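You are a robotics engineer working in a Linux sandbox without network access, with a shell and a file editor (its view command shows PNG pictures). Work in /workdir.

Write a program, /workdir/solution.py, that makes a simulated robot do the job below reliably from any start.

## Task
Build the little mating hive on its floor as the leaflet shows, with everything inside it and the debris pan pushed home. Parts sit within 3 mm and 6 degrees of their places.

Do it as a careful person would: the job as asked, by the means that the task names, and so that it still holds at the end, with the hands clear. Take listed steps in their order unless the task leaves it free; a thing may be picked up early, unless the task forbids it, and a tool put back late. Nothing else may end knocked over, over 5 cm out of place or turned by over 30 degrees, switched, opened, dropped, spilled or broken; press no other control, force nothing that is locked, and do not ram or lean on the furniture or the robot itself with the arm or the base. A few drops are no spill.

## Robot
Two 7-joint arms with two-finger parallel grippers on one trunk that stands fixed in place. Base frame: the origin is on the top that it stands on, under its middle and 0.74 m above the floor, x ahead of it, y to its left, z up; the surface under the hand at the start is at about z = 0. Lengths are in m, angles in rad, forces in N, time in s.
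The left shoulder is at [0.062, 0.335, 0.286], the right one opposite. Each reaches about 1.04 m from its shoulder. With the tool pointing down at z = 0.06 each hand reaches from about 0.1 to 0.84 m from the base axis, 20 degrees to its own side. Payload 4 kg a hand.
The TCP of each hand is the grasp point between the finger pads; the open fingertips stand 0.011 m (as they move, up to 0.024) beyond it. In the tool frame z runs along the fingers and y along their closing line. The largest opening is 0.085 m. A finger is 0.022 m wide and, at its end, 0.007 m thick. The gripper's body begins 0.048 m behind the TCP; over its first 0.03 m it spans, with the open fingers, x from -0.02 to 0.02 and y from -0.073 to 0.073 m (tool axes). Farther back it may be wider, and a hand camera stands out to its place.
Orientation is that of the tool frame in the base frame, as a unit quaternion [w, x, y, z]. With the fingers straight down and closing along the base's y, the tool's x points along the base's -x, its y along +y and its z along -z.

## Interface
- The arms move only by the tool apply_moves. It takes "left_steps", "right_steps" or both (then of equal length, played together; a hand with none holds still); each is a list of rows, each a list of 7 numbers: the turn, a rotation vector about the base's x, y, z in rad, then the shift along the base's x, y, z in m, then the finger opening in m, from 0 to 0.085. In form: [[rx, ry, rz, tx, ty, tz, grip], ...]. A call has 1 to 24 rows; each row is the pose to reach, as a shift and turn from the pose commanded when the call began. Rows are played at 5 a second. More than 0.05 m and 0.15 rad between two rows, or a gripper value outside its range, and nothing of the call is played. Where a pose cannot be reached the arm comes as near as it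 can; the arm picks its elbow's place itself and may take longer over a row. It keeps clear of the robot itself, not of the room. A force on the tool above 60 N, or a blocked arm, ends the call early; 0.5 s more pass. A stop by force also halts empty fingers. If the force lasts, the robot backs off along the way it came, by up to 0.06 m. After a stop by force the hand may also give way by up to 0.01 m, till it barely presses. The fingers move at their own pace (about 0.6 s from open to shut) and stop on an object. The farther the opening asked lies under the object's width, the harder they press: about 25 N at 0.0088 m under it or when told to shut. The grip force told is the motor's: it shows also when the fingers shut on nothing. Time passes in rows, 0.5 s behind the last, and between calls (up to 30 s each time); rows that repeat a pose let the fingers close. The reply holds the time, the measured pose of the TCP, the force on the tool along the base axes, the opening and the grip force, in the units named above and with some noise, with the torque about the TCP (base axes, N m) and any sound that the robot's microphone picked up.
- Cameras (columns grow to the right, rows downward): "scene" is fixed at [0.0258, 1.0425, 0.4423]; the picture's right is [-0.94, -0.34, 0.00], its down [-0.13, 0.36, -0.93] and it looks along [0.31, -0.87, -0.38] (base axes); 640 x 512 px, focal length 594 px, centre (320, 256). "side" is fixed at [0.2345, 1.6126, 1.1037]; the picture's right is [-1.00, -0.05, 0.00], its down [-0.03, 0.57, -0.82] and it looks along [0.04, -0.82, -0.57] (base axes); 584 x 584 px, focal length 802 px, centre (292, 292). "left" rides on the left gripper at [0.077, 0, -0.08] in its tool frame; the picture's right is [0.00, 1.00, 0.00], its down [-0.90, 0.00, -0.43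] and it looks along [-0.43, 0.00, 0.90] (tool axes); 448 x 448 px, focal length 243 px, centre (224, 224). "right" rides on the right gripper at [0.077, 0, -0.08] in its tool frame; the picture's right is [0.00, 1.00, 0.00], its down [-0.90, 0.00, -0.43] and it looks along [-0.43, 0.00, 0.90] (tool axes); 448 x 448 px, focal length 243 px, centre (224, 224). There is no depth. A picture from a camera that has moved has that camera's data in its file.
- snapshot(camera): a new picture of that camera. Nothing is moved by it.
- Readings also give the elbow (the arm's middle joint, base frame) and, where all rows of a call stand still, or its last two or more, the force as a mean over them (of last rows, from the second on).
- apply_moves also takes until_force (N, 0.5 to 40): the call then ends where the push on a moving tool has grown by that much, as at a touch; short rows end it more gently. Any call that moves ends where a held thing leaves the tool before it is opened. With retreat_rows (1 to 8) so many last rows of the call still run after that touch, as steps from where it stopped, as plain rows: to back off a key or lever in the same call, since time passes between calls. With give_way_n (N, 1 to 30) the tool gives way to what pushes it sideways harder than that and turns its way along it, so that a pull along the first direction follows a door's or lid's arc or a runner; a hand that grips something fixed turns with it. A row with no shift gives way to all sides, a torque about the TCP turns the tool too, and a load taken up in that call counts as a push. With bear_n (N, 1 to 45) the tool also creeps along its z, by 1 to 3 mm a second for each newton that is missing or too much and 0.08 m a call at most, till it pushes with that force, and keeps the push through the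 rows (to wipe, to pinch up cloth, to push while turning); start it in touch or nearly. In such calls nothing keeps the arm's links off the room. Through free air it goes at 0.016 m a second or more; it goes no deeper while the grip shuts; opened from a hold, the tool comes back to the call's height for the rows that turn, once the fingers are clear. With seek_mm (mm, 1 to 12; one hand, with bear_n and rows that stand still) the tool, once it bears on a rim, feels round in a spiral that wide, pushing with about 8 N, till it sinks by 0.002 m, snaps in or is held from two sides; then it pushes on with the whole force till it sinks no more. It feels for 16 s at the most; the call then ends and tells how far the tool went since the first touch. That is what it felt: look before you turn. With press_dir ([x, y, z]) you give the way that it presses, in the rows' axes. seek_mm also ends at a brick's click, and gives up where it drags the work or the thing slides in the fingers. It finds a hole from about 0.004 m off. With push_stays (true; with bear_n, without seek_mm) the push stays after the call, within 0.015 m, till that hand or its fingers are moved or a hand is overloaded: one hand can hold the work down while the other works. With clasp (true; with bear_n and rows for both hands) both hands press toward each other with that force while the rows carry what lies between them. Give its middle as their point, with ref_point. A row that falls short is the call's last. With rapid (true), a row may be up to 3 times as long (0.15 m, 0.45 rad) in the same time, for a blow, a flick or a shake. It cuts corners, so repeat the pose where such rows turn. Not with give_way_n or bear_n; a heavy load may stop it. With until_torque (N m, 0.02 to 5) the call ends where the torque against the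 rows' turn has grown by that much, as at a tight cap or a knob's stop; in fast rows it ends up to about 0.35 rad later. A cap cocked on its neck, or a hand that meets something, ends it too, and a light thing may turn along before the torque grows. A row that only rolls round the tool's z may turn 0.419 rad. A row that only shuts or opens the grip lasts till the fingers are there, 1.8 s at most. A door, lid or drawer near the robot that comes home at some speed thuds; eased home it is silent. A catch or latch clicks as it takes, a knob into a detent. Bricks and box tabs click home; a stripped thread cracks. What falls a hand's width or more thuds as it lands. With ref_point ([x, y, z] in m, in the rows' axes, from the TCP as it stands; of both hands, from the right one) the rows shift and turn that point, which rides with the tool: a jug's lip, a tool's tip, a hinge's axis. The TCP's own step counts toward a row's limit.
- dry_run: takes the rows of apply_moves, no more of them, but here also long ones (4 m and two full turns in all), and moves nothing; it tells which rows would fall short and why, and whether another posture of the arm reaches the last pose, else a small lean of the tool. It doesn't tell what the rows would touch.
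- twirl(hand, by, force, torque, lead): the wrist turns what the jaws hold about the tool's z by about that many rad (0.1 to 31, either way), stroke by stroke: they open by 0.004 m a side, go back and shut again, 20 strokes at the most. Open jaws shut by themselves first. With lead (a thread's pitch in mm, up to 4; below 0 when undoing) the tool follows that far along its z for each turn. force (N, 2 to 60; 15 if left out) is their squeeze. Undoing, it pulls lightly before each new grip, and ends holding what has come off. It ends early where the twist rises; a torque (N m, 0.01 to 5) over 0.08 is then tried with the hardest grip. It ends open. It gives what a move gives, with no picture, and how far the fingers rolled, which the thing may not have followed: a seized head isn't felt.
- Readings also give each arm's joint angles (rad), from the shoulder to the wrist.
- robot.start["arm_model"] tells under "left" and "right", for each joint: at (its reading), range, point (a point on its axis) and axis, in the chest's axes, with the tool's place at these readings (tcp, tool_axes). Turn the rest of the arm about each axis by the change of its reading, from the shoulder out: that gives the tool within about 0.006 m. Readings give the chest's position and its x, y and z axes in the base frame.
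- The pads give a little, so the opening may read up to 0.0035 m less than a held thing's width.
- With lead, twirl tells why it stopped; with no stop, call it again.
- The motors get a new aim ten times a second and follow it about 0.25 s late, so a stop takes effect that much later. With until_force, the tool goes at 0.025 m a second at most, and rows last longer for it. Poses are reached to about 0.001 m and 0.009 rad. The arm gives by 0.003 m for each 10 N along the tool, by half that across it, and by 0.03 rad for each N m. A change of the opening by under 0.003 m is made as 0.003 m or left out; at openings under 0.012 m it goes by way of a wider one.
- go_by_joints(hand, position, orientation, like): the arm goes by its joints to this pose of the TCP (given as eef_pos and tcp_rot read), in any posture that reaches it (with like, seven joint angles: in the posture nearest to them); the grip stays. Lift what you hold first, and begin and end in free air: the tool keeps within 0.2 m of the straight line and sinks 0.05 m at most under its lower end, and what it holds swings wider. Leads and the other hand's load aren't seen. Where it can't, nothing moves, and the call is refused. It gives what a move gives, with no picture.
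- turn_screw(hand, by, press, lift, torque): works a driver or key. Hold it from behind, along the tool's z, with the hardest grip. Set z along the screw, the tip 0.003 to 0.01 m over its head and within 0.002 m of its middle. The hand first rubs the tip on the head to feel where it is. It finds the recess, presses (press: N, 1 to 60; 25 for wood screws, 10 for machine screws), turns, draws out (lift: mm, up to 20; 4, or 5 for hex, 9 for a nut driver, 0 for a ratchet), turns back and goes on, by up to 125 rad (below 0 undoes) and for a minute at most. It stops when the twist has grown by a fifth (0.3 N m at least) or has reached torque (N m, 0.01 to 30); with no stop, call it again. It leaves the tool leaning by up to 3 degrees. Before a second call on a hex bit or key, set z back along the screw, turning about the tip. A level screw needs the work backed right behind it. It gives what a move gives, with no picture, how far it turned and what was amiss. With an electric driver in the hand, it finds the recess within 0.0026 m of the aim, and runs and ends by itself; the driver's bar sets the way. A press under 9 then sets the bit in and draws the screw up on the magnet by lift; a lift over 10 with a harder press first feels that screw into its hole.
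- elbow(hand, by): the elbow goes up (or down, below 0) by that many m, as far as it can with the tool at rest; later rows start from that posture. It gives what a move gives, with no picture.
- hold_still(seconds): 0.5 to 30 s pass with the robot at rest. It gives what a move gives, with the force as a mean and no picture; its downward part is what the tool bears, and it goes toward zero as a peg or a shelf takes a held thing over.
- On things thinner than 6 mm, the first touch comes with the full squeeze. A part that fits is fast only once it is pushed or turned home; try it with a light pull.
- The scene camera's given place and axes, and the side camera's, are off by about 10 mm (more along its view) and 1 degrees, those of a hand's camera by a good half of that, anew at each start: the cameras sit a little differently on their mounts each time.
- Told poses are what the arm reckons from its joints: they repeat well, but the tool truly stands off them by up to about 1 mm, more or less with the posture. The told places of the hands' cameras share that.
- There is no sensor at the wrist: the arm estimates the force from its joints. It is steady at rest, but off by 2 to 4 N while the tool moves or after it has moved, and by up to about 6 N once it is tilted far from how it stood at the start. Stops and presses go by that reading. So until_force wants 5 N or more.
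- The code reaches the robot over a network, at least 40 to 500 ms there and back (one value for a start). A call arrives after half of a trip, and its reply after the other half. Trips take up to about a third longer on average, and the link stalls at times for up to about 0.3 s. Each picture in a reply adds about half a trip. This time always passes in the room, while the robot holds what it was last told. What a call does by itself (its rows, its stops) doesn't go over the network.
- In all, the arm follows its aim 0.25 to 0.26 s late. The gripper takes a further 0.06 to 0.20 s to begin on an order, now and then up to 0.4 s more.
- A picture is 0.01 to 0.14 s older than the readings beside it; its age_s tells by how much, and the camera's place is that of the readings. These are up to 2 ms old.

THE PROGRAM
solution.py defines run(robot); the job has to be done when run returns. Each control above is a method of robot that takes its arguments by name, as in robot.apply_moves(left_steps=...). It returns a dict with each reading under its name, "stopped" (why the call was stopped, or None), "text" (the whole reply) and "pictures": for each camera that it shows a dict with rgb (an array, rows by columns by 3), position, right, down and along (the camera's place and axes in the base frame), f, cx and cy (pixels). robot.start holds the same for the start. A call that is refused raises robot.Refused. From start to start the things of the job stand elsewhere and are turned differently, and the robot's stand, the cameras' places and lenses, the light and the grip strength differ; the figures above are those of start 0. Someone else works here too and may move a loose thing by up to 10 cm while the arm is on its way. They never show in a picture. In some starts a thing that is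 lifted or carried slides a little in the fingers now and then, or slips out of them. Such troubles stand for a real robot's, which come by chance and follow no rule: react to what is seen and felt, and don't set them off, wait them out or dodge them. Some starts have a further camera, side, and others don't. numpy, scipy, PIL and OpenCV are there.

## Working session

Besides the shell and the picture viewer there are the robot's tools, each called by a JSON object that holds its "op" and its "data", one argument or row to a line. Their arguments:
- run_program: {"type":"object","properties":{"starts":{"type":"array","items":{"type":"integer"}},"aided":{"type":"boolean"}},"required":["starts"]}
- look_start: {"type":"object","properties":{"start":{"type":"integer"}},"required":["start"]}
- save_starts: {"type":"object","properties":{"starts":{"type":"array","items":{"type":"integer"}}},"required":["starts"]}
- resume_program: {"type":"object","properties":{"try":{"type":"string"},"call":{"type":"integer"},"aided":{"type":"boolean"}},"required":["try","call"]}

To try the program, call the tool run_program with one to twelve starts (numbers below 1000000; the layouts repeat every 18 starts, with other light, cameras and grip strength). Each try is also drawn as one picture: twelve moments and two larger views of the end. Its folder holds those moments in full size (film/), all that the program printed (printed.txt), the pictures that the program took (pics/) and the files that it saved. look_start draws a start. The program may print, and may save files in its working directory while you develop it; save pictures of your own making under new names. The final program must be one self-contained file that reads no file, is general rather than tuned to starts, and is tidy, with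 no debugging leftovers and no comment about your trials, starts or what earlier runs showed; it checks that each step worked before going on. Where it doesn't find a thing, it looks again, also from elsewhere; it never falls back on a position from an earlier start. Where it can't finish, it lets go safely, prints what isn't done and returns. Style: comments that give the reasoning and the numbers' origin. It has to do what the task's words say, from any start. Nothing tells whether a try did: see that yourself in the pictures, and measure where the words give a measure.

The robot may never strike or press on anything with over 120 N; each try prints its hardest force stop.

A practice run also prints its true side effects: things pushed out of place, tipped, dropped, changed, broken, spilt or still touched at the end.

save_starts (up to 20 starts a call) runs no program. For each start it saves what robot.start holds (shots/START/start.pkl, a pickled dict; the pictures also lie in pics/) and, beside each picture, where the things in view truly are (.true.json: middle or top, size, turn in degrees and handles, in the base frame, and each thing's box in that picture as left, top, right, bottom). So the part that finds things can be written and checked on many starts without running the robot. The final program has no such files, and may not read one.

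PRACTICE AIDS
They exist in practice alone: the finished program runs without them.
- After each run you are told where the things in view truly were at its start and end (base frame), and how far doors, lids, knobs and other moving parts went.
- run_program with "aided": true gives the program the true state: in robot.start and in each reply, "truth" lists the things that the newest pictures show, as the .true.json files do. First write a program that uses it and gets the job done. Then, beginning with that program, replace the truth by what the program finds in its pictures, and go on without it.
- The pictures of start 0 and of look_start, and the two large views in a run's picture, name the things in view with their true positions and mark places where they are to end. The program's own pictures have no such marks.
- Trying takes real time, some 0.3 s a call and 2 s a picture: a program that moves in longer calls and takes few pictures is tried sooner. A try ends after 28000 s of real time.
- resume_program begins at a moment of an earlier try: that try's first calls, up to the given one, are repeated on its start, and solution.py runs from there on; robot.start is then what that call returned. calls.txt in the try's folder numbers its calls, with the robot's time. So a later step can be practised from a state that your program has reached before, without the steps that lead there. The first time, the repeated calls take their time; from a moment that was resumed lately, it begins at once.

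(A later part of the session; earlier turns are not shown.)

```bash
cd /workdir; cat src/d_vision.py
```

```text
# ----------------------------------------------------------------------------
# Pictures.  Only the hands' cameras are used: they come close, and their
# poses are known from the joints.
# ----------------------------------------------------------------------------
# The camera in the tool frame, as the robot's description gives it.
MOUNT = pose((0.0767, 0, -0.0803), turn(EY * -0.4445) @ turn(EZ * np.pi / 2))
# Within one picture the told camera pose is good to about 2 mrad and 0.8 mm; the
# mount as a whole may be off by 10 mrad and 6 mm.
VIEW_SCATTER = np.repeat([0.002, 0.8 * MM], 3)
MOUNT_SCATTER = np.repeat([0.010, 6 * MM], 3)


# A shade is (log red/green, log blue/green, log green) less the table's, which takes
# out each camera's cast and exposure.  A colour runs from its lit to its shaded look.
SHADES = {WOOD: [(-0.05, -0.14, 0.65), (0.17, -0.52, -0.9)], GREEN: [(-0.42, 0.06, 0.5), (-0.42, -0.22, -1.0)],
          BLUE: [(-0.47, 0.52, 0.45), (-0.48, 0.42, -1.3)], YELLOW: [(-0.07, -0.38, 0.75), (0.10, -0.85, -0.9)],
          RED: [(0.38, 0.21, 0.1), (1.20, 0.05, -1.4)], ORANGE: [(0.28, -0.25, 0.3), (0.75, -1.10, -1.4)],
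          CREAM: [(-0.18, 0.09, 0.9), (-0.09, 0.0, -0.2)], GREY: [(-0.21, 0.23, 0.9), (-0.18, 0.18, -1.1)],
          BROWN: [(0.04, -0.09, 0.3), (0.16, -0.34, -1.2)], PAPER: [(-0.20, 0.14, 0.9), (-0.19, 0.12, 0.3)],
          VENEER: [(-0.02, 0.02, 0.2), (0.03, -0.04, -0.9)]}
SHADE_SPREAD = np.array([0.07, 0.09, 0.5])


class Camera:
    """What is learnt about one camera: the error of its mount, and the table's tint in it."""

    def __init__(self):
        self.error = np.zeros(6)
        self.doubt = 8 * MM
        self.table = np.array([0.25, -0.30, 4.5])

    def learn_table(self, views):
        """Take the table's shade as the median of what lies at its height ahead of the robot."""
        ground = np.mgrid[0.1:0.55:0.01, -0.35:0.35:0.01, 0:1].reshape(3, -1).T
        shades = []
        for view in views:
            points = carry(inverse(view.T), ground)
            shades.append(look_up(view.shades, view.pixels(points[view.open_to(points)])))
        self.table = np.median(np.vstack(shades), 0)


def look_up(image, pixels, smooth=False):
    """The image's values at an array of pixel places; zero outside."""
    pixels = np.asarray(pixels, np.float32)
    if pixels.size == 0:
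        return np.zeros(pixels.shape[:-1] + image.shape[2:], image.dtype)
    how = cv2.INTER_CUBIC if smooth else cv2.INTER_LINEAR
    rows = pixels.reshape(-1, pixels.shape[-2], 2)
    # OpenCV takes maps of less than 32768 rows.
    values = [cv2.remap(image, rows[i:i + 30000], None, how) for i in range(0, len(rows), 30000)]
    return np.concatenate(values).reshape(pixels.shape[:-1] + image.shape[2:])


def distinct(across, along, faint):
    """How distinct an edge is (0 to 4), from the picture's slopes across and along it."""
    return ((across - 1.5 * along) / faint).clip(0, 4)


class View:
    """One picture with its camera's pose, and how far away the robot's own body is in each pixel."""

    def __init__(self, picture, camera, balls):
        self.camera, self.slip = camera, np.zeros(6)
        axes = np.array([picture["right"], picture["down"], picture["along"]]).T
        self.told = pose(picture["position"], Rotation.from_matrix(axes).as_matrix())
        # The told centre counts from the corner of the first pixel, not from its middle.
        self.f, self.centre = picture["f"], np.array([picture["cx"], picture["cy"]]) - 0.5
        self.rgb = picture["rgb"]
        soft = cv2.GaussianBlur(self.rgb.astype(np.float32), (0, 0), 0.6)
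        self.slopes = cv2.Scharr(soft, -1, 1, 0) / 32, cv2.Scharr(soft, -1, 0, 1) / 32
        # A step counts as an edge from 3 % of the brightness, over the grain of 1.5 levels.
        self.faint = 0.03 * cv2.GaussianBlur(soft.mean(2), (0, 0), 1.5) + 1.5
        logs = np.log(soft + 3)
        self.shades = np.dstack([logs[..., 0] - logs[..., 1], logs[..., 2] - logs[..., 1], logs[..., 1]])
        self.balls, self.maps = balls, {}
        self.mask_robot()

    @property
    def T(self):
        return self.told @ nudge(self.camera.error + self.slip)

    def mask_robot(self):
        self.robot = np.full(self.faint.shape, 9, np.float32)
        centres = carry(inverse(self.T), self.balls[:, :3])
        around = np.linspace(0, 2 * np.pi, 16, endpoint=False)[:, None]
        for i in np.argsort(-centres[:, 2]):
            centre, radius = centres[i], self.balls[i, 3] + self.camera.doubt
            if centre[2] > 0.5 * radius and centre @ centre > (1.3 * radius) ** 2:
                right = unit(np.cross(EY, centre))
                rim = centre + 1.05 * radius * (np.cos(around) * right + np.sin(around) * np.cross(unit(centre), right))
                outline = self.pixels(rim).clip(-5000, 5000).round().astype(np.int32)
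                cv2.fillConvexPoly(self.robot, outline, centre[2] - self.balls[i, 3] / 2)

    def pixels(self, points):
        """Where points given in the camera's own axes lie in the picture."""
        return points[..., :2] / np.maximum(points[..., 2:], 1e-3) * self.f + self.centre

    def open_to(self, points):
        """Which points (camera axes) are in the picture and not behind the robot."""
        pixels = self.pixels(points)
        inside = (abs(pixels - self.centre) < self.centre - 4).all(-1) & (points[..., 2] > 0.03)
        column, row = np.moveaxis(np.where(inside[..., None], pixels + 0.5, 0).astype(int), -1, 0)
        return inside & (self.robot[row, column] > points[..., 2])

    def visible(self, points, scene):
        """Which points (camera axes) nothing hides."""
        clear = self.open_to(points)
        for thing in scene:
            if clear.any():
                local = inverse(thing.T) @ self.T
                clear[clear] = thing.shape.hits(local[:3, 3], points[clear] @ local[:3, :3].T) > 0.9995
        return clear

    def worth(self, things):
        """How much of the things is in the picture, and how large."""
        points = carry(inverse(self.T), np.vstack([carry(t.T, t.shape.skin[::40, :3]) for t in things]))
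        return (self.open_to(points) / np.linalg.norm(points, axis=1)).mean()

    def likeness(self, colour):
        """How like the colour each pixel is, from 0 to 1."""
        if colour not in self.maps:
            lit, shaded = np.array(SHADES[colour]) / SHADE_SPREAD
            offset, line = ((self.shades - self.camera.table) / SHADE_SPREAD - lit).astype(np.float32), np.float32(shaded - lit)
            share = (offset @ line / (line @ line)).clip(0, 1.3)
            # Colours scatter more in the shade, and the more the darker their weakest channel is.
            slack = 1 + 0.7 * share + {RED: 1, ORANGE: 1, YELLOW: 0.5, BLUE: 0.5}.get(colour, 0) * (1 + 1.5 * share)
            self.maps[colour] = 1 / (1 + (((offset - share[..., None] * line) ** 2).sum(2) / (3 * slack ** 2)) ** 3)
            if colour == CREAM:
                # Under the lamp it may be burnt out, and then has no tint left.
                self.maps[colour][self.rgb[..., :2].min(2) > 235] = 0.8
        return self.maps[colour]

    def depths(self, scene):
        """How far off the robot or a known thing is in each pixel."""
        height, width = self.robot.shape
        grid = (np.mgrid[1.5:width:4, 1.5:height:4].T - self.centre) / self.f
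        rays = np.c_[grid.reshape(-1, 2), np.ones(grid.size // 2)]
        nearest = np.full(len(rays), 9.0)
        for thing in scene:
            local = inverse(thing.T) @ self.T
            nearest = np.minimum(nearest, thing.shape.hits(local[:3, 3], rays @ local[:3, :3].T))
        nearest = cv2.erode(nearest.reshape(grid.shape[:2]).astype(np.float32), np.ones((3, 3)))
        return np.minimum(self.robot, cv2.resize(nearest, (width, height), interpolation=cv2.INTER_NEAREST))

    def edges_of(self, thing, scene):
        """Point, direction and number of the thing's edges as far as they show, in its own frame."""
        to_camera = inverse(self.T) @ thing.T
        edges = thing.shape.outlines(inverse(to_camera)[:3, 3])
        # Points closer together than two pixels tell nothing new.
        pixel = np.linalg.norm(carry(to_camera, thing.shape.middle)) / self.f
        edges = edges[::max(1, int(2 * pixel / thing.shape.spacing))]
        edges = edges[self.visible(carry(to_camera, edges[:, :3]), scene)]
        return np.c_[edges[:, :3] + thing.shape.bevel * edges[:, 6:9], edges[:, 3:6], edges[:, 9]]

    def pictured(self, thing, edges):
        """The edge points in the camera's axes, the way across each in the picture, and whether it has a length there."""
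        to_camera = inverse(self.T) @ thing.T
        points, directions = carry(to_camera, edges[:, :3]), edges[:, 3:6] @ to_camera[:3, :3].T
        along = directions[:, :2] - points[:, :2] * directions[:, 2:] / np.maximum(points[:, 2:], 1e-3)
        length = np.linalg.norm(along, axis=1) + 1e-9
        return points, along[:, ::-1] * [-1, 1] / length[:, None], length > 0.25

    def edge_maps(self):
        """How distinct an edge each pixel has, for each of eight ways that it may run."""
        x, y = self.slopes
        xx, yy, xy = (np.einsum("ijk,ijk->ij", a, b) / 3 for a, b in ((x, x), (y, y), (x, y)))
        maps = []
        for angle in np.arange(8) * np.pi / 8:
            along = (xx + yy) / 2 + (xx - yy) / 2 * math.cos(2 * angle) + xy * math.sin(2 * angle)
            maps.append(np.sqrt(distinct(np.sqrt(abs(xx + yy - along)), np.sqrt(abs(along)), self.faint)))
        return np.array(maps, np.float16)

    def agreement(self, things, scene, motions):
        """For each motion of the things: how distinct the picture's edges are under theirs, as a sum and a count."""
        edges = [(thing.T, self.edges_of(thing, scene)) for thing in things]
        ends = np.vstack([carry(T, np.stack([rows[:, :3], rows[:, :3] + MM * rows[:, 3:6]], 1)) for T, rows in edges])
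        ends = np.float32(ends[np.random.default_rng(0).permutation(len(ends))[:300]])
        to_camera = np.float32(inverse(self.T) @ motions)
        first, second = (ends[:, k] @ to_camera[:, :3, :3].swapaxes(1, 2) + to_camera[:, None, :3, 3] for k in (0, 1))
        pixels, shown = self.pixels(first), self.open_to(first)
        run = self.pixels(second) - pixels
        way = (np.arctan2(run[..., 1], run[..., 0]) * 8 / np.pi).round().astype(int) % 8
        column, row = np.moveaxis(np.where(shown[..., None], pixels + 0.5, 0).astype(int), -1, 0)
        return np.array([(self.edge_maps[way, row, column] * shown).sum(1, float), shown.sum(1)])

    def nearest_edges(self, pixels, normals, reach):
        """How far along each normal the picture has an edge, and how distinct it is (0 to 1)."""
        offsets = np.arange(-reach - 0.5, reach + 0.6, 0.5)
        places = pixels[:, None] + normals[:, None] * offsets[:, None]
        x, y = (look_up(slope, places, True) for slope in self.slopes)
        a, b = normals[:, None, :1], normals[:, None, 1:]
        across, along = np.sqrt(((x * a + y * b) ** 2).mean(2)), np.sqrt(((y * a - x * b) ** 2).mean(2))
        strength = distinct(across, along, look_up(self.faint, places).clip(1.5))[:, 1:-1]
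        peaks = (across[:, 1:-1] >= across[:, :-2]) & (across[:, 1:-1] > across[:, 2:]) & (strength > 0.7)
        rows = np.arange(len(pixels))
        best = (peaks * np.sqrt(strength) * np.exp(-1.4 * (offsets[1:-1] / reach) ** 2)).argmax(1)
        before, at, after = (across[rows, best + k] for k in range(3))
        exact = offsets[best + 1] + 0.25 * (before - after) / np.minimum(before - 2 * at + after, -1e-6)
        found = peaks[rows, best]
        return exact * found, strength[rows, best] / 4 * found


# ----------------------------------------------------------------------------
# Fitting poses to the edges in pictures.
# ----------------------------------------------------------------------------
def standing(shift, angle):
    """How far a thing that rests on something level may be off: about and along the base's axes."""
    return np.array([0.002, 0.002, angle, shift, shift, 0.3 * MM])


def level(T, rest=np.eye(4)):
    """The pose with the height and tilt of a resting pose; by default, upright on the table."""
    return flat(*T[:2, 3], yaw_of(T @ inverse(rest)), rest[2, 3]) @ pose(rotation=rest[:3, :3])


def fit(views, scene, free, using, reaches=(4, 3, 2, 1.5, 1.5), mounts=False, scatter=VIEW_SCATTER, locks=None):
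    """Move things till the edges of those in `using` lie on edges in the views (Gauss-Newton, robustly weighted).

    free maps each thing to how far it may be off, as turns and shifts at its pivot; what
    rides on a free thing goes with it.  Each view's pose may give by the scatter, and with
    mounts each camera's too.  Edges are sought within each of the reaches (pixels) in turn.
    With locks, a view's pose for each (view, thing), they are first sought as seen from there.
    """
    cameras = list(dict.fromkeys(view.camera for view in views)) if mounts else []
    place = {unknown: 6 * i + np.arange(6) for i, unknown in enumerate([*free, *views, *cameras])}
    prior = np.concatenate([*free.values(), *[scatter] * len(views), *[MOUNT_SCATTER] * len(cameras)]) ** -2.0
    state = np.concatenate([np.zeros(6 * len(free)), *[v.slip for v in views], *[c.error for c in cameras]])
    for step, reach in enumerate(reaches):
        if step % 3 == 0:
            showing = {(view, thing): view.edges_of(thing, scene) for view in views for thing in using}
        pivots = {mover: mover.pivot() for mover in free}
        H, g = np.diag(prior), -prior * state
        for (view, thing), edges in showing.items():
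            locked = bool(locks) and step == 0
            if len(edges) < 4 or locked and (view, thing) not in locks:
                continue
            points, normals, usable = view.pictured(thing, edges)
            pixels = view.pixels(points)
            sought = view.pixels(carry(inverse(locks[view, thing]) @ thing.T, edges[:, :3])) if locked else pixels
            offsets, weights = view.nearest_edges(sought, normals, reach)
            # Neighbouring points err alike, so each counts as if it were good to a pixel only.
            weights = weights * usable / (1 + (offsets / (0.3 * reach)) ** 2)
            offsets += ((sought - pixels) * normals).sum(1)
            pull = np.c_[normals, -(normals * points[:, :2]).sum(1) / points[:, 2]] * view.f / points[:, 2:]
            blocks = {eye: -np.c_[np.cross(points, pull), pull] for eye in (view, view.camera) if eye in place}
            for mover in {thing, thing.on}.intersection(free):
                pivot = inverse(view.T) @ pivots[mover]
                blocks[mover] = np.c_[np.cross(points - pivot[:3, 3], pull) @ pivot[:3, :3], pull @ pivot[:3, :3]]
            rows, index = np.column_stack([*blocks.values(), offsets]), np.concatenate([place[unknown] for unknown in blocks])
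            # A whole edge may be off by 0.2 mm in the shape and 0.15 pixels in the picture,
            # which no number of points on it averages out.
            members = (np.unique(edges[:, 6])[:, None] == edges[:, 6]) * weights
            sums, variance = members @ rows, (0.2 * MM * view.f / points[:, 2].mean()) ** 2 + 0.15 ** 2
            products = (rows.T * weights) @ rows - (sums.T / (members.sum(1) + 1 / variance)) @ sums
            H[np.ix_(index, index)] += products[:-1, :-1]
            g[index] += products[:-1, -1]
        change = np.linalg.solve(H, g)
        state += change
        # What rides is moved first, while its carrier still stands where the pivots were taken.
        for mover in sorted(free, key=lambda m: m.on not in free):
            mover.T = pivots[mover] @ nudge(change[place[mover]]) @ inverse(pivots[mover]) @ mover.T
        for view in views:
            view.slip = state[place[view]].copy()
        for camera in cameras:
            camera.error = state[place[camera]].copy()


def family(thing, scene):
    """The thing and what rides on it."""
    return [thing] + [other for other in scene if other.on is thing]


# How well pictures bear things out: the shares of their edges and of their colours that are
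# there, a score made of both, and how many pixels of edge were in sight.  A true match has
# 0.6 to 0.85 of its edges there, one that is a few pixels off up to 0.55, a false one up to 0.4.
Support = collections.namedtuple("Support", "score edges colours length")
GOOD, FAIR = 0.68, 0.5


def missing(found, shape):
    """Whether pictures with a thing's place in sight speak against it.  In deep shade edges
    fade, but paint still tells itself from the wood all round."""
    painted = WOOD not in shape.colours
    return found.length > 60 and found.score < 0.3 and not (painted and found.colours > 0.65)


def support(views, scene, things):
    edge = colour = edge_count = colour_count = length = 0
    for view, thing in itertools.product(views, things):
        to_camera = inverse(view.T) @ thing.T
        # Near views show more, and count for more.
        weight = 1 / (carry(to_camera, thing.shape.middle) ** 2).sum()
        edges = view.edges_of(thing, scene)
        if len(edges):
            points, normals, usable = view.pictured(thing, edges)
            offsets, strength = view.nearest_edges(view.pixels(points), normals, 1.5)
            edge += weight * (usable * (strength > 0) * np.exp(-offsets ** 2 / 2)).sum()
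            edge_count, length = edge_count + weight * usable.sum(), length + 2 * usable.sum()
        skin = thing.shape.skin[thing.shape.skin[:, 6] != PLAIN][::3]
        points = carry(to_camera, skin[:, :3])
        facing = -(unit(points) * (skin[:, 3:6] @ to_camera[:3, :3].T)).sum(1)
        shown = facing > 0.2
        shown[shown] = view.visible(points[shown], scene)
        for kind in np.unique(skin[shown, 6]):
            these = shown & (skin[:, 6] == kind)
            colour += weight * look_up(view.likeness(int(kind)), view.pixels(points[these])) @ facing[these]
        colour_count += weight * facing[shown].sum()
    edges, colours = edge / max(edge_count, 1e-9), colour / max(colour_count, 1e-9)
    return Support(edges * min(1, 0.5 + colours), edges, colours, length)


@contextlib.contextmanager
def on_trial(views):
    """A fit that may be a wrong one mustn't leave its mark on the views."""
    slips = [view.slip for view in views]
    yield
    for view, view.slip in zip(views, slips):
        pass


def likely_motions(views, scene, things, pivot, *spans):
    """The three motions that put the things' edges best on the pictures', out of a grid of them.

    The grid has turns about and shifts along the pivot's axes: a list of values for each.
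    Round its ten highest peaks it is gone through again, three times as finely.
    """
    def scored(grid):
        rows = grid.reshape(-1, 6)
        motions = np.tile(np.eye(4), (len(rows), 1, 1))
        motions[:, :3, :3], motions[:, :3, 3] = Rotation.from_rotvec(rows[:, :3]).as_matrix(), rows[:, 3:]
        batches = np.array_split(pivot @ motions @ inverse(pivot), 1 + len(rows) // 2500)
        total, count = np.hstack([sum(view.agreement(things, scene, batch) for view in views) for batch in batches])
        # A few points may lie on edges by chance.
        return (total / (count + 30) * (count > 20)).reshape(grid.shape[:-1])

    grid = np.stack(np.meshgrid(*spans, indexing="ij"), -1)
    scores = scored(grid)
    peaks = (scores == ndimage.maximum_filter(scores, 3)) & (scores > 0)
    if not peaks.any():
        return []
    thirds = [np.arange(-2, 3) * (span[1] - span[0]) / 3 if np.ndim(span) else [0] for span in spans]
    grid = grid[peaks][np.argsort(-scores[peaks])[:10], None] + list(itertools.product(*thirds))
    scores = scored(grid)
    return [pivot @ nudge(grid[i, scores[i].argmax()]) @ inverse(pivot) for i in np.argsort(-scores.max(1))[:3]]


def lock_on(view, scene, things):
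    """The pose from which the view shows the things as they stand, or None.

    Edges lie only a few pixels apart, so a fit from one start may settle on the wrong ones.
    """
    best, best_pose, pixels = FAIR, None, np.arange(-12, 13, 1.5) / view.f
    for motion in likely_motions([view], scene, things, view.T, pixels, pixels, 0, 0, 0, 0):
        with on_trial([view]):
            view.slip = view.slip - np.r_[turn_of(inverse(view.T) @ motion @ view.T), 0, 0, 0]
            fit([view], scene, {}, things, (3, 2.5, 2, 2, 1.5, 1.5), scatter=MOUNT_SCATTER)
            found = support([view], scene, things)
            if found.score > best:
                best, best_pose = found.score, view.T
        if best > GOOD:
            break
    return best_pose


def careful_fit(views, scene, free, groups, mounts=False):
    """Fit things after locking each view on to each group of them; tells the views that locked on to the first."""
    poses = {(view, i): lock_on(view, scene, group) for view in views for i, group in enumerate(groups)}
    locks = {(view, thing): T for (view, i), T in poses.items() if T is not None for thing in groups[i]}
    fit(views, scene, free, sum(groups, []), (2, 2.5, 2, 1.5, 1.5, 1.5), mounts, locks=locks)
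    return [view for view in views if poses[view, 0] is not None]


# ----------------------------------------------------------------------------
# Searching.  The pictures are laid onto level planes at the heights of a thing's
# upper faces, and its pattern of colours and edges is slid and turned over them.
# ----------------------------------------------------------------------------
EDGE = -1


def pattern(things, cell):
    """Rows of x, y, height, colour (or EDGE), direction and weight, for the things seen from
    above.  Their faces and edges count for them, their colour just beyond counts against."""
    def uncovered(points, slack):
        eye = 50 * EZ
        return np.min([t.shape.hits(carry(inverse(t.T), eye), (points - eye) @ t.T[:3, :3]) for t in things], 0) > 1 + slack

    rows = []
    for thing in things:
        skin, edges = thing.shape.skin, thing.shape.edges
        skin = skin[(skin[:, 3:6] @ thing.T[2, :3] > 0.45) & (skin[:, 6] != PLAIN)]
        rows.append(np.c_[carry(thing.T, skin[:, :3]), skin[:, 6], np.zeros(len(skin))])
        along = edges[:, 3:6] @ thing.T[:3, :3].T
        level = abs(along[:, 2]) < 0.3
        # Edges on the ground are hidden from half of all sides.
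        edges = np.c_[carry(thing.T, edges[:, :3]), np.full(len(edges), EDGE), np.arctan2(along[:, 1], along[:, 0])][level]
        rows.append(edges[edges[:, 2] > thing.middle()[2] * (thing.shape.half[2] > 7 * MM and thing.shape is not FLOOR)- MM])
    rows = np.vstack(rows)
    rows = rows[uncovered(rows[:, :3], -1e-5)]
    # Heights within a cell of one another share a plane, and the six fullest planes are kept.
    heights, groups, dice = [], [], np.random.default_rng(0)
    while len(rows) and len(heights) < 6:
        counts = (abs(rows[::7, None, 2] - rows[:, 2]) < 0.6 * cell).sum(1)
        on_plane = abs(rows[:, 2] - rows[::7, 2][counts.argmax()]) < 0.6 * cell
        heights.append(np.median(rows[on_plane, 2]))
        rows[on_plane, 2] = heights[-1]
        groups += [rows[on_plane & (rows[:, 3] == kind)] for kind in np.unique(rows[on_plane, 3])]
        rows = rows[abs(rows[:, 2] - heights[-1]) > max(0.6 * cell, np.ptp(rows[:, 2]) * (cell > 10 * MM) / 8)]
    faces, lines, beyond = [], [], []
    for group in groups:
        count = 2 + int(2 * math.sqrt(len(group)))
        (lines if group[0, 3] == EDGE else faces).append(dice.permutation(group)[:count])
        if group[0, 3] != EDGE:
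            around = dice.uniform(0, 2 * np.pi, 600)
            outside = dice.choice(group, 600)
            outside[:, :2] += 3 * cell * np.c_[np.cos(around), np.sin(around)]
            clear = np.min([t.shape.distance(carry(inverse(t.T), outside[:, :3])) for t in things], 0) > 1.5 * cell
            beyond.append(outside[clear & uncovered(outside[:, :3], 1)][:count])
    return np.vstack([np.c_[rows, np.full(len(rows), weight / max(len(rows), 1))]
                      for rows, weight in zip(map(np.vstack, (faces, lines, beyond)), (0.5, 1.0, -0.3))])


def plane_evidence(views, scene, grid, wanted):
    """For each wanted (height, colour or EDGE): what the views show over the grid at that height.

    An edge is a complex number of twice its direction, so that edges which agree add up.
    """
    sums = {key: [0, 0.1] for key in wanted}
    for view in views:
        depths, from_base = view.depths(scene), inverse(view.T)
        level = (grid @ from_base[:3, :2].T + from_base[:3, 3]).astype(np.float32)
        for height in {key[0] for key in wanted}:
            points = level + np.float32(height * from_base[:3, 2])
            pixels = view.pixels(points).astype(np.float32)
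            shown = (points[..., 2] > 0.03) & (look_up(depths, pixels) > points[..., 2] + 0.003)
            weight = cv2.erode(np.float32(shown), None) / np.einsum("ijk,ijk->ij", points, points)
            for key in (key for key in wanted if key[0] == height and weight.any()):
                if key[1] == EDGE:
                    shades = look_up(view.shades, pixels)
                    x, y = cv2.Sobel(shades, -1, 0, 1), cv2.Sobel(shades, -1, 1, 0)
                    xx, yy, xy = (np.einsum("ijk,ijk->ij", a, b) for a, b in ((x, x), (y, y), (x, y)))
                    # A step of 12 % (four times that, after Sobel) counts half.
                    value = (yy - xx - 2j * xy) / (xx + yy + 0.5 ** 2)
                else:
                    value = look_up(view.likeness(int(key[1])), pixels)
                sums[key] = sums[key][0] + weight * value, sums[key][1] + weight
    means = {key: total / weight + np.zeros(grid.shape[:2]) for key, (total, weight) in sums.items()}
    return {key: [cv2.GaussianBlur(np.float32(part), (0, 0), 0.7) for part in (mean.real, mean.imag)] for key, mean in means.items()}


def likely_places(views, scene, things, within, count):
    """The planar motions that bring the things to where the views show them best.

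    within(points) tells which places on the table may be tried.
    """
    cell = np.clip(max(t.shape.radius for t in things) / 24, 2.5 * MM, 15 * MM)
    rows = pattern(things, cell)
    rim = int(np.linalg.norm(rows[:, :2], axis=1).max() / cell) + 2
    coarse = np.mgrid[-0.6:1.3:0.02, -1.2:1.2:0.02].reshape(2, -1).T
    coarse = coarse[within(coarse)]
    if len(coarse) == 0:
        return []
    low, high = coarse.min(0) - 0.02 - rim * cell, coarse.max(0) + 0.02 + rim * cell
    grid = np.mgrid[low[0]:high[0]:cell, low[1]:high[1]:cell].transpose(1, 2, 0)
    planes = plane_evidence(views, scene, grid, {tuple(key) for key in rows[:, 2:4]})
    inner = grid[rim:-rim, rim:-rim]
    best, best_yaw = np.zeros((2, *inner.shape[:2]), np.float32)
    for yaw in 2 * np.pi * steps(2 * np.pi * rim, 2):
        total = np.zeros_like(best)
        cells = (rows[:, :2] @ turn(EZ * yaw)[:2, :2].T / cell).round().astype(int) + rim
        for (i, j), (height, kind, direction, weight) in zip(cells.tolist(), rows[:, 2:].tolist()):
            shares = (math.cos(2 * (direction + yaw)), math.sin(2 * (direction + yaw))) if kind == EDGE else (1,)
            for plane, share in zip(planes[height, kind], shares):
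                cv2.scaleAdd(plane[i:i + len(best), j:j + best.shape[1]], weight * share, total, total)
        best_yaw[total > best] = yaw
        best = np.maximum(best, total)
    best *= within(inner.reshape(-1, 2)).reshape(best.shape)
    peaks = np.argwhere((best == ndimage.maximum_filter(best, 7)) & (best > 0.12))
    peaks = sorted(map(tuple, peaks), key=lambda p: -best[p])[:count]
    return [flat(*inner[p], float(best_yaw[p])) for p in peaks if best[p] > 0.7 * best[peaks[0]]]
```

```bash
cd /workdir; cat src/dd_hunt.py src/e_world.py
```

```text
# ----------------------------------------------------------------------------
# Hunting for a part that has fallen.  It may lie or lean any way, so poses are
# drawn at random where the pictures show its colour, and the best are bred on.
# ----------------------------------------------------------------------------
class Hunt:
    """Scores many poses of one shape against some views at once."""

    def __init__(self, views, scene, shape, was, table):
        self.views, self.shape, self.was = views, shape, was
        skin = DICE.permutation(shape.skin[shape.skin[:, 6] != PLAIN])[:320]
        # Faces that look at another of the shape's own hardly ever show.
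        ahead = skin[:, None, :3] + np.arange(1, 110, 1.5)[:, None] * MM * skin[:, None, 3:6]
        self.skin = np.float32(skin[shape.distance(ahead.reshape(-1, 3)).reshape(len(skin), -1).min(1) > 0][:160])
        self.edges = np.float32(DICE.permutation(shape.edges[shape.edges[:, 6:9].any(1)])[:160])
        self.colours, self.kinds = np.unique(self.skin[:, 6].astype(int), return_inverse=True)
        self.corners = shape.balls[:16, :3]
        self.depths = [view.depths(scene) for view in views]
        # A pixel speaks for the part if it has its colour and against it if not.  Its colour counts for little
        # if the table has it too, and for nothing past the table's edge or where a known thing of that colour stands.
        self.votes = []
        for view in views:
            own, most = 1 - 0.7 * view.likeness(VENEER), view.depths([table]) < 9
            votes = [np.minimum(view.likeness(colour) * own - 0.4, most) * (view.depths([t for t in scene if colour in t.shape.colours]) == 9)
                     for colour in self.colours]
            # Blurred, the votes draw poses from farther off.
            self.votes.append([np.array([cv2.GaussianBlur(np.float32(vote), (0, 0), blur) for vote in votes]) for blur in (3, 0.5)])

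    def pictured(self, i, points):
        """Row and column of points (camera axes) in a view, and whether they show there."""
        view = self.views[i]
        pixels = view.pixels(points)
        column, row = np.moveaxis(pixels.clip(0, 2 * view.centre) + 0.5, -1, 0).astype(int)
        inside = (abs(pixels[..., 0] - view.centre[0]) < view.centre[0]) & (abs(pixels[..., 1] - view.centre[1]) < view.centre[1])
        return row, column, inside & (points[..., 2] > 0.05) & (self.depths[i][row, column] > points[..., 2] - 3 * MM)

    def scores(self, poses, sharp=False):
        """The votes of the pixels that each pose covers; if sharp, also the edges under its edges."""
        total = np.zeros(len(poses))
        for i, view in enumerate(self.views):
            to_camera = np.float32(inverse(view.T) @ poses)
            R, origin = to_camera[:, :3, :3].swapaxes(1, 2), to_camera[:, None, :3, 3]
            eye = np.float32(-origin @ R.swapaxes(1, 2) - self.shape.middle)
            toward = unit(eye)
            row, column, shown = self.pictured(i, self.skin[:, :3] @ R + origin)
            facing = (toward[:, 0] @ self.skin[:, 3:6].T).clip(0)
            # A nearer pose covers more pixels; at 0.3 m it counts once.
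            size = 0.18 / ((eye[:, 0] ** 2).sum(1) + 0.09)
            total += 4 * size * (self.votes[i][sharp][self.kinds, row, column] * facing * shown).mean(1)
            if sharp:
                points = (self.edges[:, :3] + self.shape.bevel * self.edges[:, 6:9]) @ R + origin
                row, column, shown = self.pictured(i, points)
                run = view.pixels(points + self.edges[:, 3:6] @ R * MM) - view.pixels(points)
                way = (np.arctan2(run[..., 1], run[..., 0]) * 8 / np.pi).round().astype(int) % 8
                # An edge shows if one of the two faces that meet in it does.
                shown &= (toward * self.edges[:, 6:9] < 0).any(2)
                total += 0.5 * ((view.edge_maps[way, row, column] - 0.4) * shown).mean(1)
        return total / len(self.views)

    def shaken(self, poses, sizes, grounded):
        """The poses, turned about the middle and shifted so that the ends move by about these sizes; if grounded, along the table only."""
        shape, (turns, shifts) = self.shape, DICE.normal(0, 1, (2, len(poses), 3)) * np.reshape(sizes, (-1, 1))
        R = Rotation.from_rotvec(turns * (EZ if grounded else 1) / shape.radius).as_matrix() @ poses[:, :3, :3]
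        places = poses[:, :3, 3] + (poses[:, :3, :3] - R) @ shape.middle + 0.6 * shifts
        on_table = -(R[:, 2] @ self.corners.T).min(1)
        places[:, 2] = on_table if grounded else np.maximum(places[:, 2], on_table - MM)
        return poses_of(R, places)

    def drawn(self, reach, count, grounded):
        """Poses near where the part was, and poses with a point of it on a spot of its colour."""
        shape = self.shape
        spots = self.was[:3, 3] * [1, 1, 0] + DICE.uniform([-reach, -reach, 0], [reach, reach, 2 * shape.radius if grounded else 0.16], (200000, 3))
        votes = np.zeros(len(spots))
        for i, view in enumerate(self.views):
            row, column, shown = self.pictured(i, carry(inverse(view.T), spots))
            votes += self.votes[i][0][:, row, column].max(0) * shown
        spots = DICE.choice(spots[np.argsort(-votes)[:int(30000 * shape.radius ** 1.5) + 20]], count)
        rests = np.array([shape.rested(pose(rotation=R))[:3, :3] for R in QUARTER_TURNS])
        R = spins(EZ, DICE.uniform(0, 2 * np.pi, count)) @ DICE.choice(np.vstack([rests, QUARTER_TURNS]), count)
        anywhere = poses_of(R, spots - (R @ DICE.choice(self.skin[:, :3], count)[..., None])[..., 0])
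        poses = np.vstack([anywhere, np.tile(shape.rested(self.was) if grounded else self.was, (count // 4, 1, 1))])
        return self.shaken(poses, 0.5 * shape.radius * DICE.uniform(0, 1, len(poses)) ** 2, grounded)

    def distinct(self, poses, scores, count):
        """The best of the poses, leaving out those that take up the same room as a better one."""
        spans = abs(poses[:, :3, :3]) @ self.shape.half
        marks = np.c_[poses[:, :3, :3] @ self.shape.middle + poses[:, :3, 3], spans]
        chosen, left = [], np.argsort(-scores)
        while len(left) and len(chosen) < count:
            chosen.append(left[0])
            left = left[np.linalg.norm(marks[left] - marks[left[0]], axis=1) > 0.12 * self.shape.radius]
        return poses[chosen]

    def bred(self, poses, sizes, sharp, grounded):
        """Each pose is replaced by the best of 40 shaken copies, once for each size; also tells the scores."""
        for size in sizes:
            copies = self.shaken(np.repeat(poses, 40, 0), np.tile(np.linspace(0, 1.5 * size, 40), len(poses)), grounded)
            scores = self.scores(copies, sharp).reshape(-1, 40)
            poses = copies[40 * np.arange(len(poses)) + scores.argmax(1)]
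        return poses, scores.max(1)

    def best(self, reach, grounded):
        """A few likely poses within this reach; if grounded, of those that rest on the table."""
        shape, poses = self.shape, self.drawn(reach, 8000, grounded)
        poses = self.distinct(poses, np.concatenate([self.scores(some) for some in np.array_split(poses, 8)]), 50)
        poses = self.distinct(*self.bred(poses, np.geomspace(0.2, 0.04, 6 if grounded else 12) * shape.radius, False, grounded), 16)
        poses = self.distinct(*self.bred(poses, np.geomspace(5, 1.5, 8) * MM, True, grounded), 3)
        poses, scores = self.bred((poses[:, None] @ shape.flips).reshape(-1, 4, 4), np.geomspace(3, 0.7, 10) * MM, True, grounded)
        return poses[np.argsort(-scores)[:6]]

# ----------------------------------------------------------------------------
# What is known of the table.
# ----------------------------------------------------------------------------
HALF_TURN = flat(0, 0, np.pi)
UPRIGHT = [np.eye(4)]


def lying(shape, *turns):
    """The poses in which the shape rests on the table after each of these turns (degrees)."""
    rotations = [turn(np.radians(vector)) for vector in turns]
    return [pose(-R @ shape.middle * [1, 1, 0] - EZ * (shape.edges[:, :3] @ R[2]).min(), R) for R in rotations]


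# How far a thing may be off, as turns and shifts.  In the jaws it lies flat against the pads,
# but may slide down and turn between them; in a seat it keeps within the play of grooves or pegs,
# unless it has been left sitting askew or high.
IN_JAWS = np.array([0.005, 0.08, 0.008, 0.8 * MM, 0.6 * MM, 3 * MM])
SEATED = np.array([0.005, 0.005, 0.005, 0.5 * MM, 0.5 * MM, 0.5 * MM])
IN_RACK = np.array([0.02, 0.02, 0.02, 2 * MM, 2 * MM, 0.5 * MM])
IN_SLOT = np.array([0.003, 0.003, 0.008, 0.7 * MM, 3 * MM, 0.4 * MM])
ASKEW = np.array([0.02, 0.02, 0.03, 2 * MM, 2 * MM, 3 * MM])
FALLEN = np.repeat([0.05, 3 * MM], 3)

# A thing whose pictures score this much is taken without trying other places.
SURE = 0.58
# How far a thing is looked for that someone has moved (by up to 0.1 m).
MOVED = 0.14
RESTS = {CELL: UPRIGHT + lying(CELL, (0, 76, 0)), BLOCK: UPRIGHT + lying(BLOCK, (0, 90, 0), (90, 0, 0))}


class World:
    """The things of the job; those that have been found make up the scene."""

    def __init__(self):
        def new(name, shape, at=np.eye(4), on=None):
            return Thing(name, shape, at, on)

        self.room = new("room", ROOM)
        self.leaflet, self.table = new("leaflet", LEAFLET, LEAN, self.room), new("table", TABLE, on=self.room)
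        self.easel = new("easel", EASEL, on=self.room)
        self.floor, self.pan = new("floor", FLOOR), new("debris pan", PAN)
        self.feeder, self.candy = new("feeder", FEEDER), new("candy", CANDY)
        self.block, self.crown = new("entrance block", BLOCK), new("crown board", CROWN)
        self.cell, self.roof = new("queen cell", CELL), new("roof", ROOF)
        self.stand = new("cell stand", CELL_STAND)
        # The racks hold their parts 44 and 46 mm apart, on a base 8 mm thick.
        self.wall_rack, self.frame_rack = new("wall rack", WALL_RACK), new("frame rack", FRAME_RACK)
        walls = zip(("entrance wall", "end wall", "side wall", "side wall"), (ENTRANCE_WALL, END_WALL, SIDE_WALL, SIDE_WALL))
        self.entrance_wall, self.end_wall, *self.side_walls = (
            new(name, shape, flat(0, (44 * i - 66) * MM, z=8 * MM), self.wall_rack) for i, (name, shape) in enumerate(walls))
        frames = zip(("frame", "frame", "frame", "excluder"), (FRAME, FRAME, FRAME, EXCLUDER))
        *self.frames, self.excluder = (
            new(name, shape, flat((46 * i - 69) * MM, 0, z=8 * MM), self.frame_rack) for i, (name, shape) in enumerate(frames))
        self.things = [thing for value in vars(self).values() for thing in np.atleast_1d(value)]
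        # The arms also keep clear of what stands for the things that haven't been seen.
        self.scene, self.unseen = [], []

    def on_table(self, places, margin=0.0):
        """Which places lie on the table, as far as that is known."""
        if self.room not in self.scene:
            return np.linalg.norm(places - [0.3, 0], axis=1) < 0.9
        local = carry(inverse(self.room.T), np.c_[places, np.zeros(len(places))])[:, :2]
        return ((local > TABLE.least[:2] + margin) & (local < TABLE.most[:2] - margin)).all(1)

    def forget(self, thing):
        self.scene = [other for other in self.scene if other not in family(thing, self.things)]

    def telling(self, thing):
        """What is looked for to find the thing: the racks' bases are of the table's colour,
        so their parts speak for them."""
        group = family(thing, self.things)
        return group if thing.shape in GRASPS else [member for member in group[1:] if member is not self.easel] or group

    def admit(self, thing):
        self.scene += [member for member in family(thing, self.things) if member is not self.table and member not in self.scene]

    def find(self, thing, views, near=None, first=False):
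        """Search the views for the thing with what rides on it; if found, it joins the scene.

        near is a place and a distance to keep to.  With first, it is first tried where it was.
        """
        def within(places):
            return self.on_table(places) & (near is None or np.linalg.norm(places - near[0][:2], axis=1) < near[1])

        was = thing.T
        self.forget(thing)
        best = self.confirm(thing, views, False) if first else 0
        best_pose = thing.T if best else was
        for rest in RESTS.get(thing.shape, UPRIGHT):
            if best > SURE:
                break
            thing.T = rest
            for rank, move in enumerate(likely_places(views, self.scene, self.telling(thing), within, 4)):
                thing.T = move @ rest
                score = self.confirm(thing, views) * (0.97 - 0.07 * rank)
                if score > best:
                    best, best_pose = score, thing.T
        thing.T = best_pose
        thing.turn_toward(was)
        if best > 0:
            self.admit(thing)
        return best > 0

    def confirm(self, thing, views, turning=True):
        """Fit the thing from where it is thought to be; zero if the pictures don't bear it out."""
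        scene, telling = list(dict.fromkeys(self.scene + family(thing, self.things))), self.telling(thing)
        views, free = sorted(views, key=lambda v: -v.worth(telling))[:4], {thing: standing(15 * MM, 0.2)}
        start, around = thing.T, np.linspace(-1, 1, 13) * (4 * MM + 0.08 * thing.shape.radius)

        def fitted(motion, carefully=False):
            thing.T = motion @ start
            with on_trial(views):
                if carefully:
                    careful_fit(views, scene, free, [telling])
                else:
                    fit(views, scene, free, telling, (20, 16, 12, 9, 7, 6) * (thing is self.room) + (4, 3, 2, 1.5, 1.5))
                return support(views, scene, telling), thing.T

        found, thing.T = best = fitted(np.eye(4))
        if found.score < GOOD and found.colours > 0.3 and thing is not self.room:
            thing.T = start
            motions = likely_motions(views, scene, telling, pose(thing.middle()), 0, 0, np.linspace(-0.2, 0.2, 21), around, around, 0)
            found, thing.T = best = max([best, *map(fitted, motions[:2])], key=lambda option: option[0])
            if 0.25 < found.score < GOOD:
                found, thing.T = max(best, fitted(thing.T @ inverse(start), True), key=lambda option: option[0])
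        if turning and thing.shape in (CROWN, FLOOR):
            self.orient(thing, views, scene)
        NOTE("confirm", thing.name, thing.T, found)
        # Where the table meets the dark walls, much of its edge doesn't show; in deep shade paint has to speak for a thing.
        enough = 0.3 if thing is self.room or not turning and found.colours > 0.9 and thing.shape in (CELL, BLOCK) else 0.45
        return found.score if found.edges > enough and found.colours > 0.3 and found.length > 25 else 0

    def square_room(self, views):
        """The leaflet stands up to 0.1 m off the table's middle and a little askew: so when
        the two have been found together, each is fitted by itself."""
        poses = []
        for thing in self.table, self.leaflet:
            motions = likely_motions(views, self.scene, [thing], self.room.T, 0, 0, np.arange(-0.18, 0.18, 0.012),
                                     np.arange(-54, 43, 6) * MM, np.arange(-132, 133, 6) * MM, 0)
            poses.append([*motions, np.eye(4)][0] @ level(self.room.T))
        self.room.T, self.easel.T = poses
        self.leaflet.T = self.easel.T @ LEAN

    def hunt(self, part, views, reach):
        """Search the views for a part that may lie any way within this reach; if found, it joins the scene, loose.

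        If only its colour is found, it is left there for the next search to start from.
        """
        def fitted(T, doubt=FALLEN, favour=1.0):
            part.T = T
            with on_trial(views):
                fit(views, scene, {part: doubt}, [part], (4, 3, 2.5, 2, 1.5, 1.5, 1.5))
                found = support(views, scene, [part])
            # Nothing floats.  Of two poses that fit, the one that accounts for more edges is right.
            if room_from_things(placed(part.T, shape.skin[:, :4] * [1, 1, 1, 0]), self.scene) > 8 * MM:
                found = Support(0, 0, 0, 0)
            merit = max(0, found.edges - 0.4) * found.length * found.colours * favour
            return (merit, hunt.scores(part.T[None], True)[0]), part.T, found

        def best():
            return max(options, key=lambda option: option[0])[1:]

        part.fix_to(None)
        self.forget(part)
        was, shape, scene = part.T, part.shape, self.scene + [part]
        hunt = Hunt(views, self.scene, shape, was, self.table)
        options = [fitted(T) for T in (was, *hunt.best(reach, True), *hunt.best(reach, False))]
        options += [fitted(T) for T in best()[0] @ shape.flips]
        # A part that seems to lie nearly flat on the table does so, unless that fits clearly worse.
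        options += [fitted(shape.rested(T), standing(3 * MM, 0.05), 1.15) for _, T, _ in options if not differ(shape.rested(T), T, 8 * MM, 0.2)]
        T, found = best()
        NOTE("hunt", part.name, T, np.array(found))
        part.T = T if found.colours > 0.6 else was
        if found.edges < FAIR or found.colours < 0.35 or found.length < 150:
            return False
        # A plain box is the same either way up.  The feeder's open end is told from its
        # bottom by the corners inside, of which 0.4 and more show where they are and under 0.2 where not.
        ways = T, T @ pose(2 * shape.middle, turn(EX * np.pi))
        if shape is FEEDER:
            insides = [support(views, self.scene + [lining], [lining]) for lining in (Thing("lining", LINING, way) for way in ways)]
            T = ways[np.argmax([(inside.edges - 0.25) * inside.length for inside in insides])]
        part.T = max(ways, key=lambda way: way[2, 2]) if len(shape.low) == 1 else T
        self.admit(part)
        return True

    def review(self, views, place, built):
        """See whether the parts round a place where something has fallen still stand as they did."""
        self.refresh(views, place, [])
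        for part in [thing for thing in self.scene if thing.shape in GRASPS and thing not in (self.floor, *built)]:
            carrier, at = part.on, part.at
            if math.dist(part.middle()[:2], place[:2]) > 0.25:
                continue
            with on_trial(views):
                fit(views, self.scene, {part: SEATED}, [part])
                found, part.at = support(views, self.scene, [part]), at
            if found.length > 200 and found.edges < SURE:
                was = part.T
                if not self.hunt(part, views, 0.2) or not differ(part.T, was, 2 * MM, 0.03):
                    part.on, part.at = carrier, at
                    self.admit(part)

    def follow(self, part, views, swing):
        """Look for a held part that may have slid by up to 36 mm and swung round the pads by up to this angle."""
        def fitted(motion):
            part.T = motion @ was
            with on_trial(views):
                careful_fit(views, self.scene, {part: IN_JAWS}, [[part]])
                return support(views, self.scene, [part]).score, part.T

        was, to_beat = part.T, support(views, self.scene, [part]).score + 0.1
        motions = likely_motions(views, self.scene, [part], part.pivot(), 0, np.arange(-swing, swing, 0.025), 0,
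                                 np.linspace(-4, 4, 5) * MM, 0, np.arange(-6, 37, 1.5) * MM)
        score, found = max(map(fitted, motions), key=lambda option: option[0], default=(0, was))
        NOTE("   wide", score, to_beat, apart(found, was))
        part.T = found if score > to_beat else was

    def find_candy(self, view):
        """Find the candy within its play in the feeder, from above.  Its edges are easily taken
        for the feeder's own, but its top is lighter than the gap all round, also in the shade."""
        rim = CANDY.edges[CANDY.edges[:, 2] > CANDY.most[2] - 0.1 * MM][::3]
        places = [flat(x * MM, y * MM, yaw, 2 * MM) for x in np.arange(-5, 5.1, 0.5) for y in np.arange(-7.5, 7.6, 0.5) for yaw in np.arange(-2, 3) * 0.03]
        to_camera = inverse(view.T) @ self.feeder.T @ np.array(places)
        inside, outside = (placed(to_camera, np.c_[rim[:, :3] + side * MM * unit(rim[:, 6:9] * [1, 1, 0]), rim[:, 9]])[..., :3] for side in (1, -1))
        steps_up = look_up(view.shades, view.pixels(inside))[..., 2] - look_up(view.shades, view.pixels(outside))[..., 2]
        shown = view.visible(inside.reshape(-1, 3), [self.feeder]).reshape(steps_up.shape)
        self.candy.T = self.feeder.T @ places[(np.tanh(steps_up) * shown).sum(1).argmax()]

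    def in_sight(self, thing, views):
        """The share of the thing's upper faces that the best of the views would show."""
        points = np.vstack([carry(t.T, t.shape.skin[t.shape.skin[:, 3:6] @ t.T[2, :3] > 0.4][::5, :3]) for t in self.telling(thing)])
        others = [other for other in self.scene if other not in family(thing, self.things)]
        return max(view.visible(carry(inverse(view.T), points), others).mean() for view in views)

    def refresh(self, views, place, but):
        """Bring up to date what else is in good sight near this place."""
        for thing in list(self.scene):
            if (thing.on is None and thing not in (self.room, *but) and math.dist(thing.middle(), place) < 0.3
                    and self.in_sight(thing, views) > 0.8):
                self.find(thing, views, (thing.middle(), MOVED), True)
                self.admit(thing)

    def orient(self, thing, views, scene):
        """Of the two ways round that a nearly symmetric thing may stand, take the one that fits.

        Only the edges that differ are compared; up to 0.35 of any edges seem to be there by chance.
        Seen along its length a side wall fits both ways nearly alike, and then it is left as it was.
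        """
        telltale, ways, merits = Thing(thing.name, thing.shape.telltale, np.eye(4), thing), (thing.T, thing.T @ HALF_TURN), []
        for thing.T in ways:
            merits.append(sum((found.edges - 0.35) * found.length for found in (support([view], scene, [telltale]) for view in views)))
        NOTE("orient", thing.name, *merits)
        thing.T = ways[int(merits[1] > merits[0] + 0.3 * abs(merits[0]))]
def NOTE(*a): pass
```

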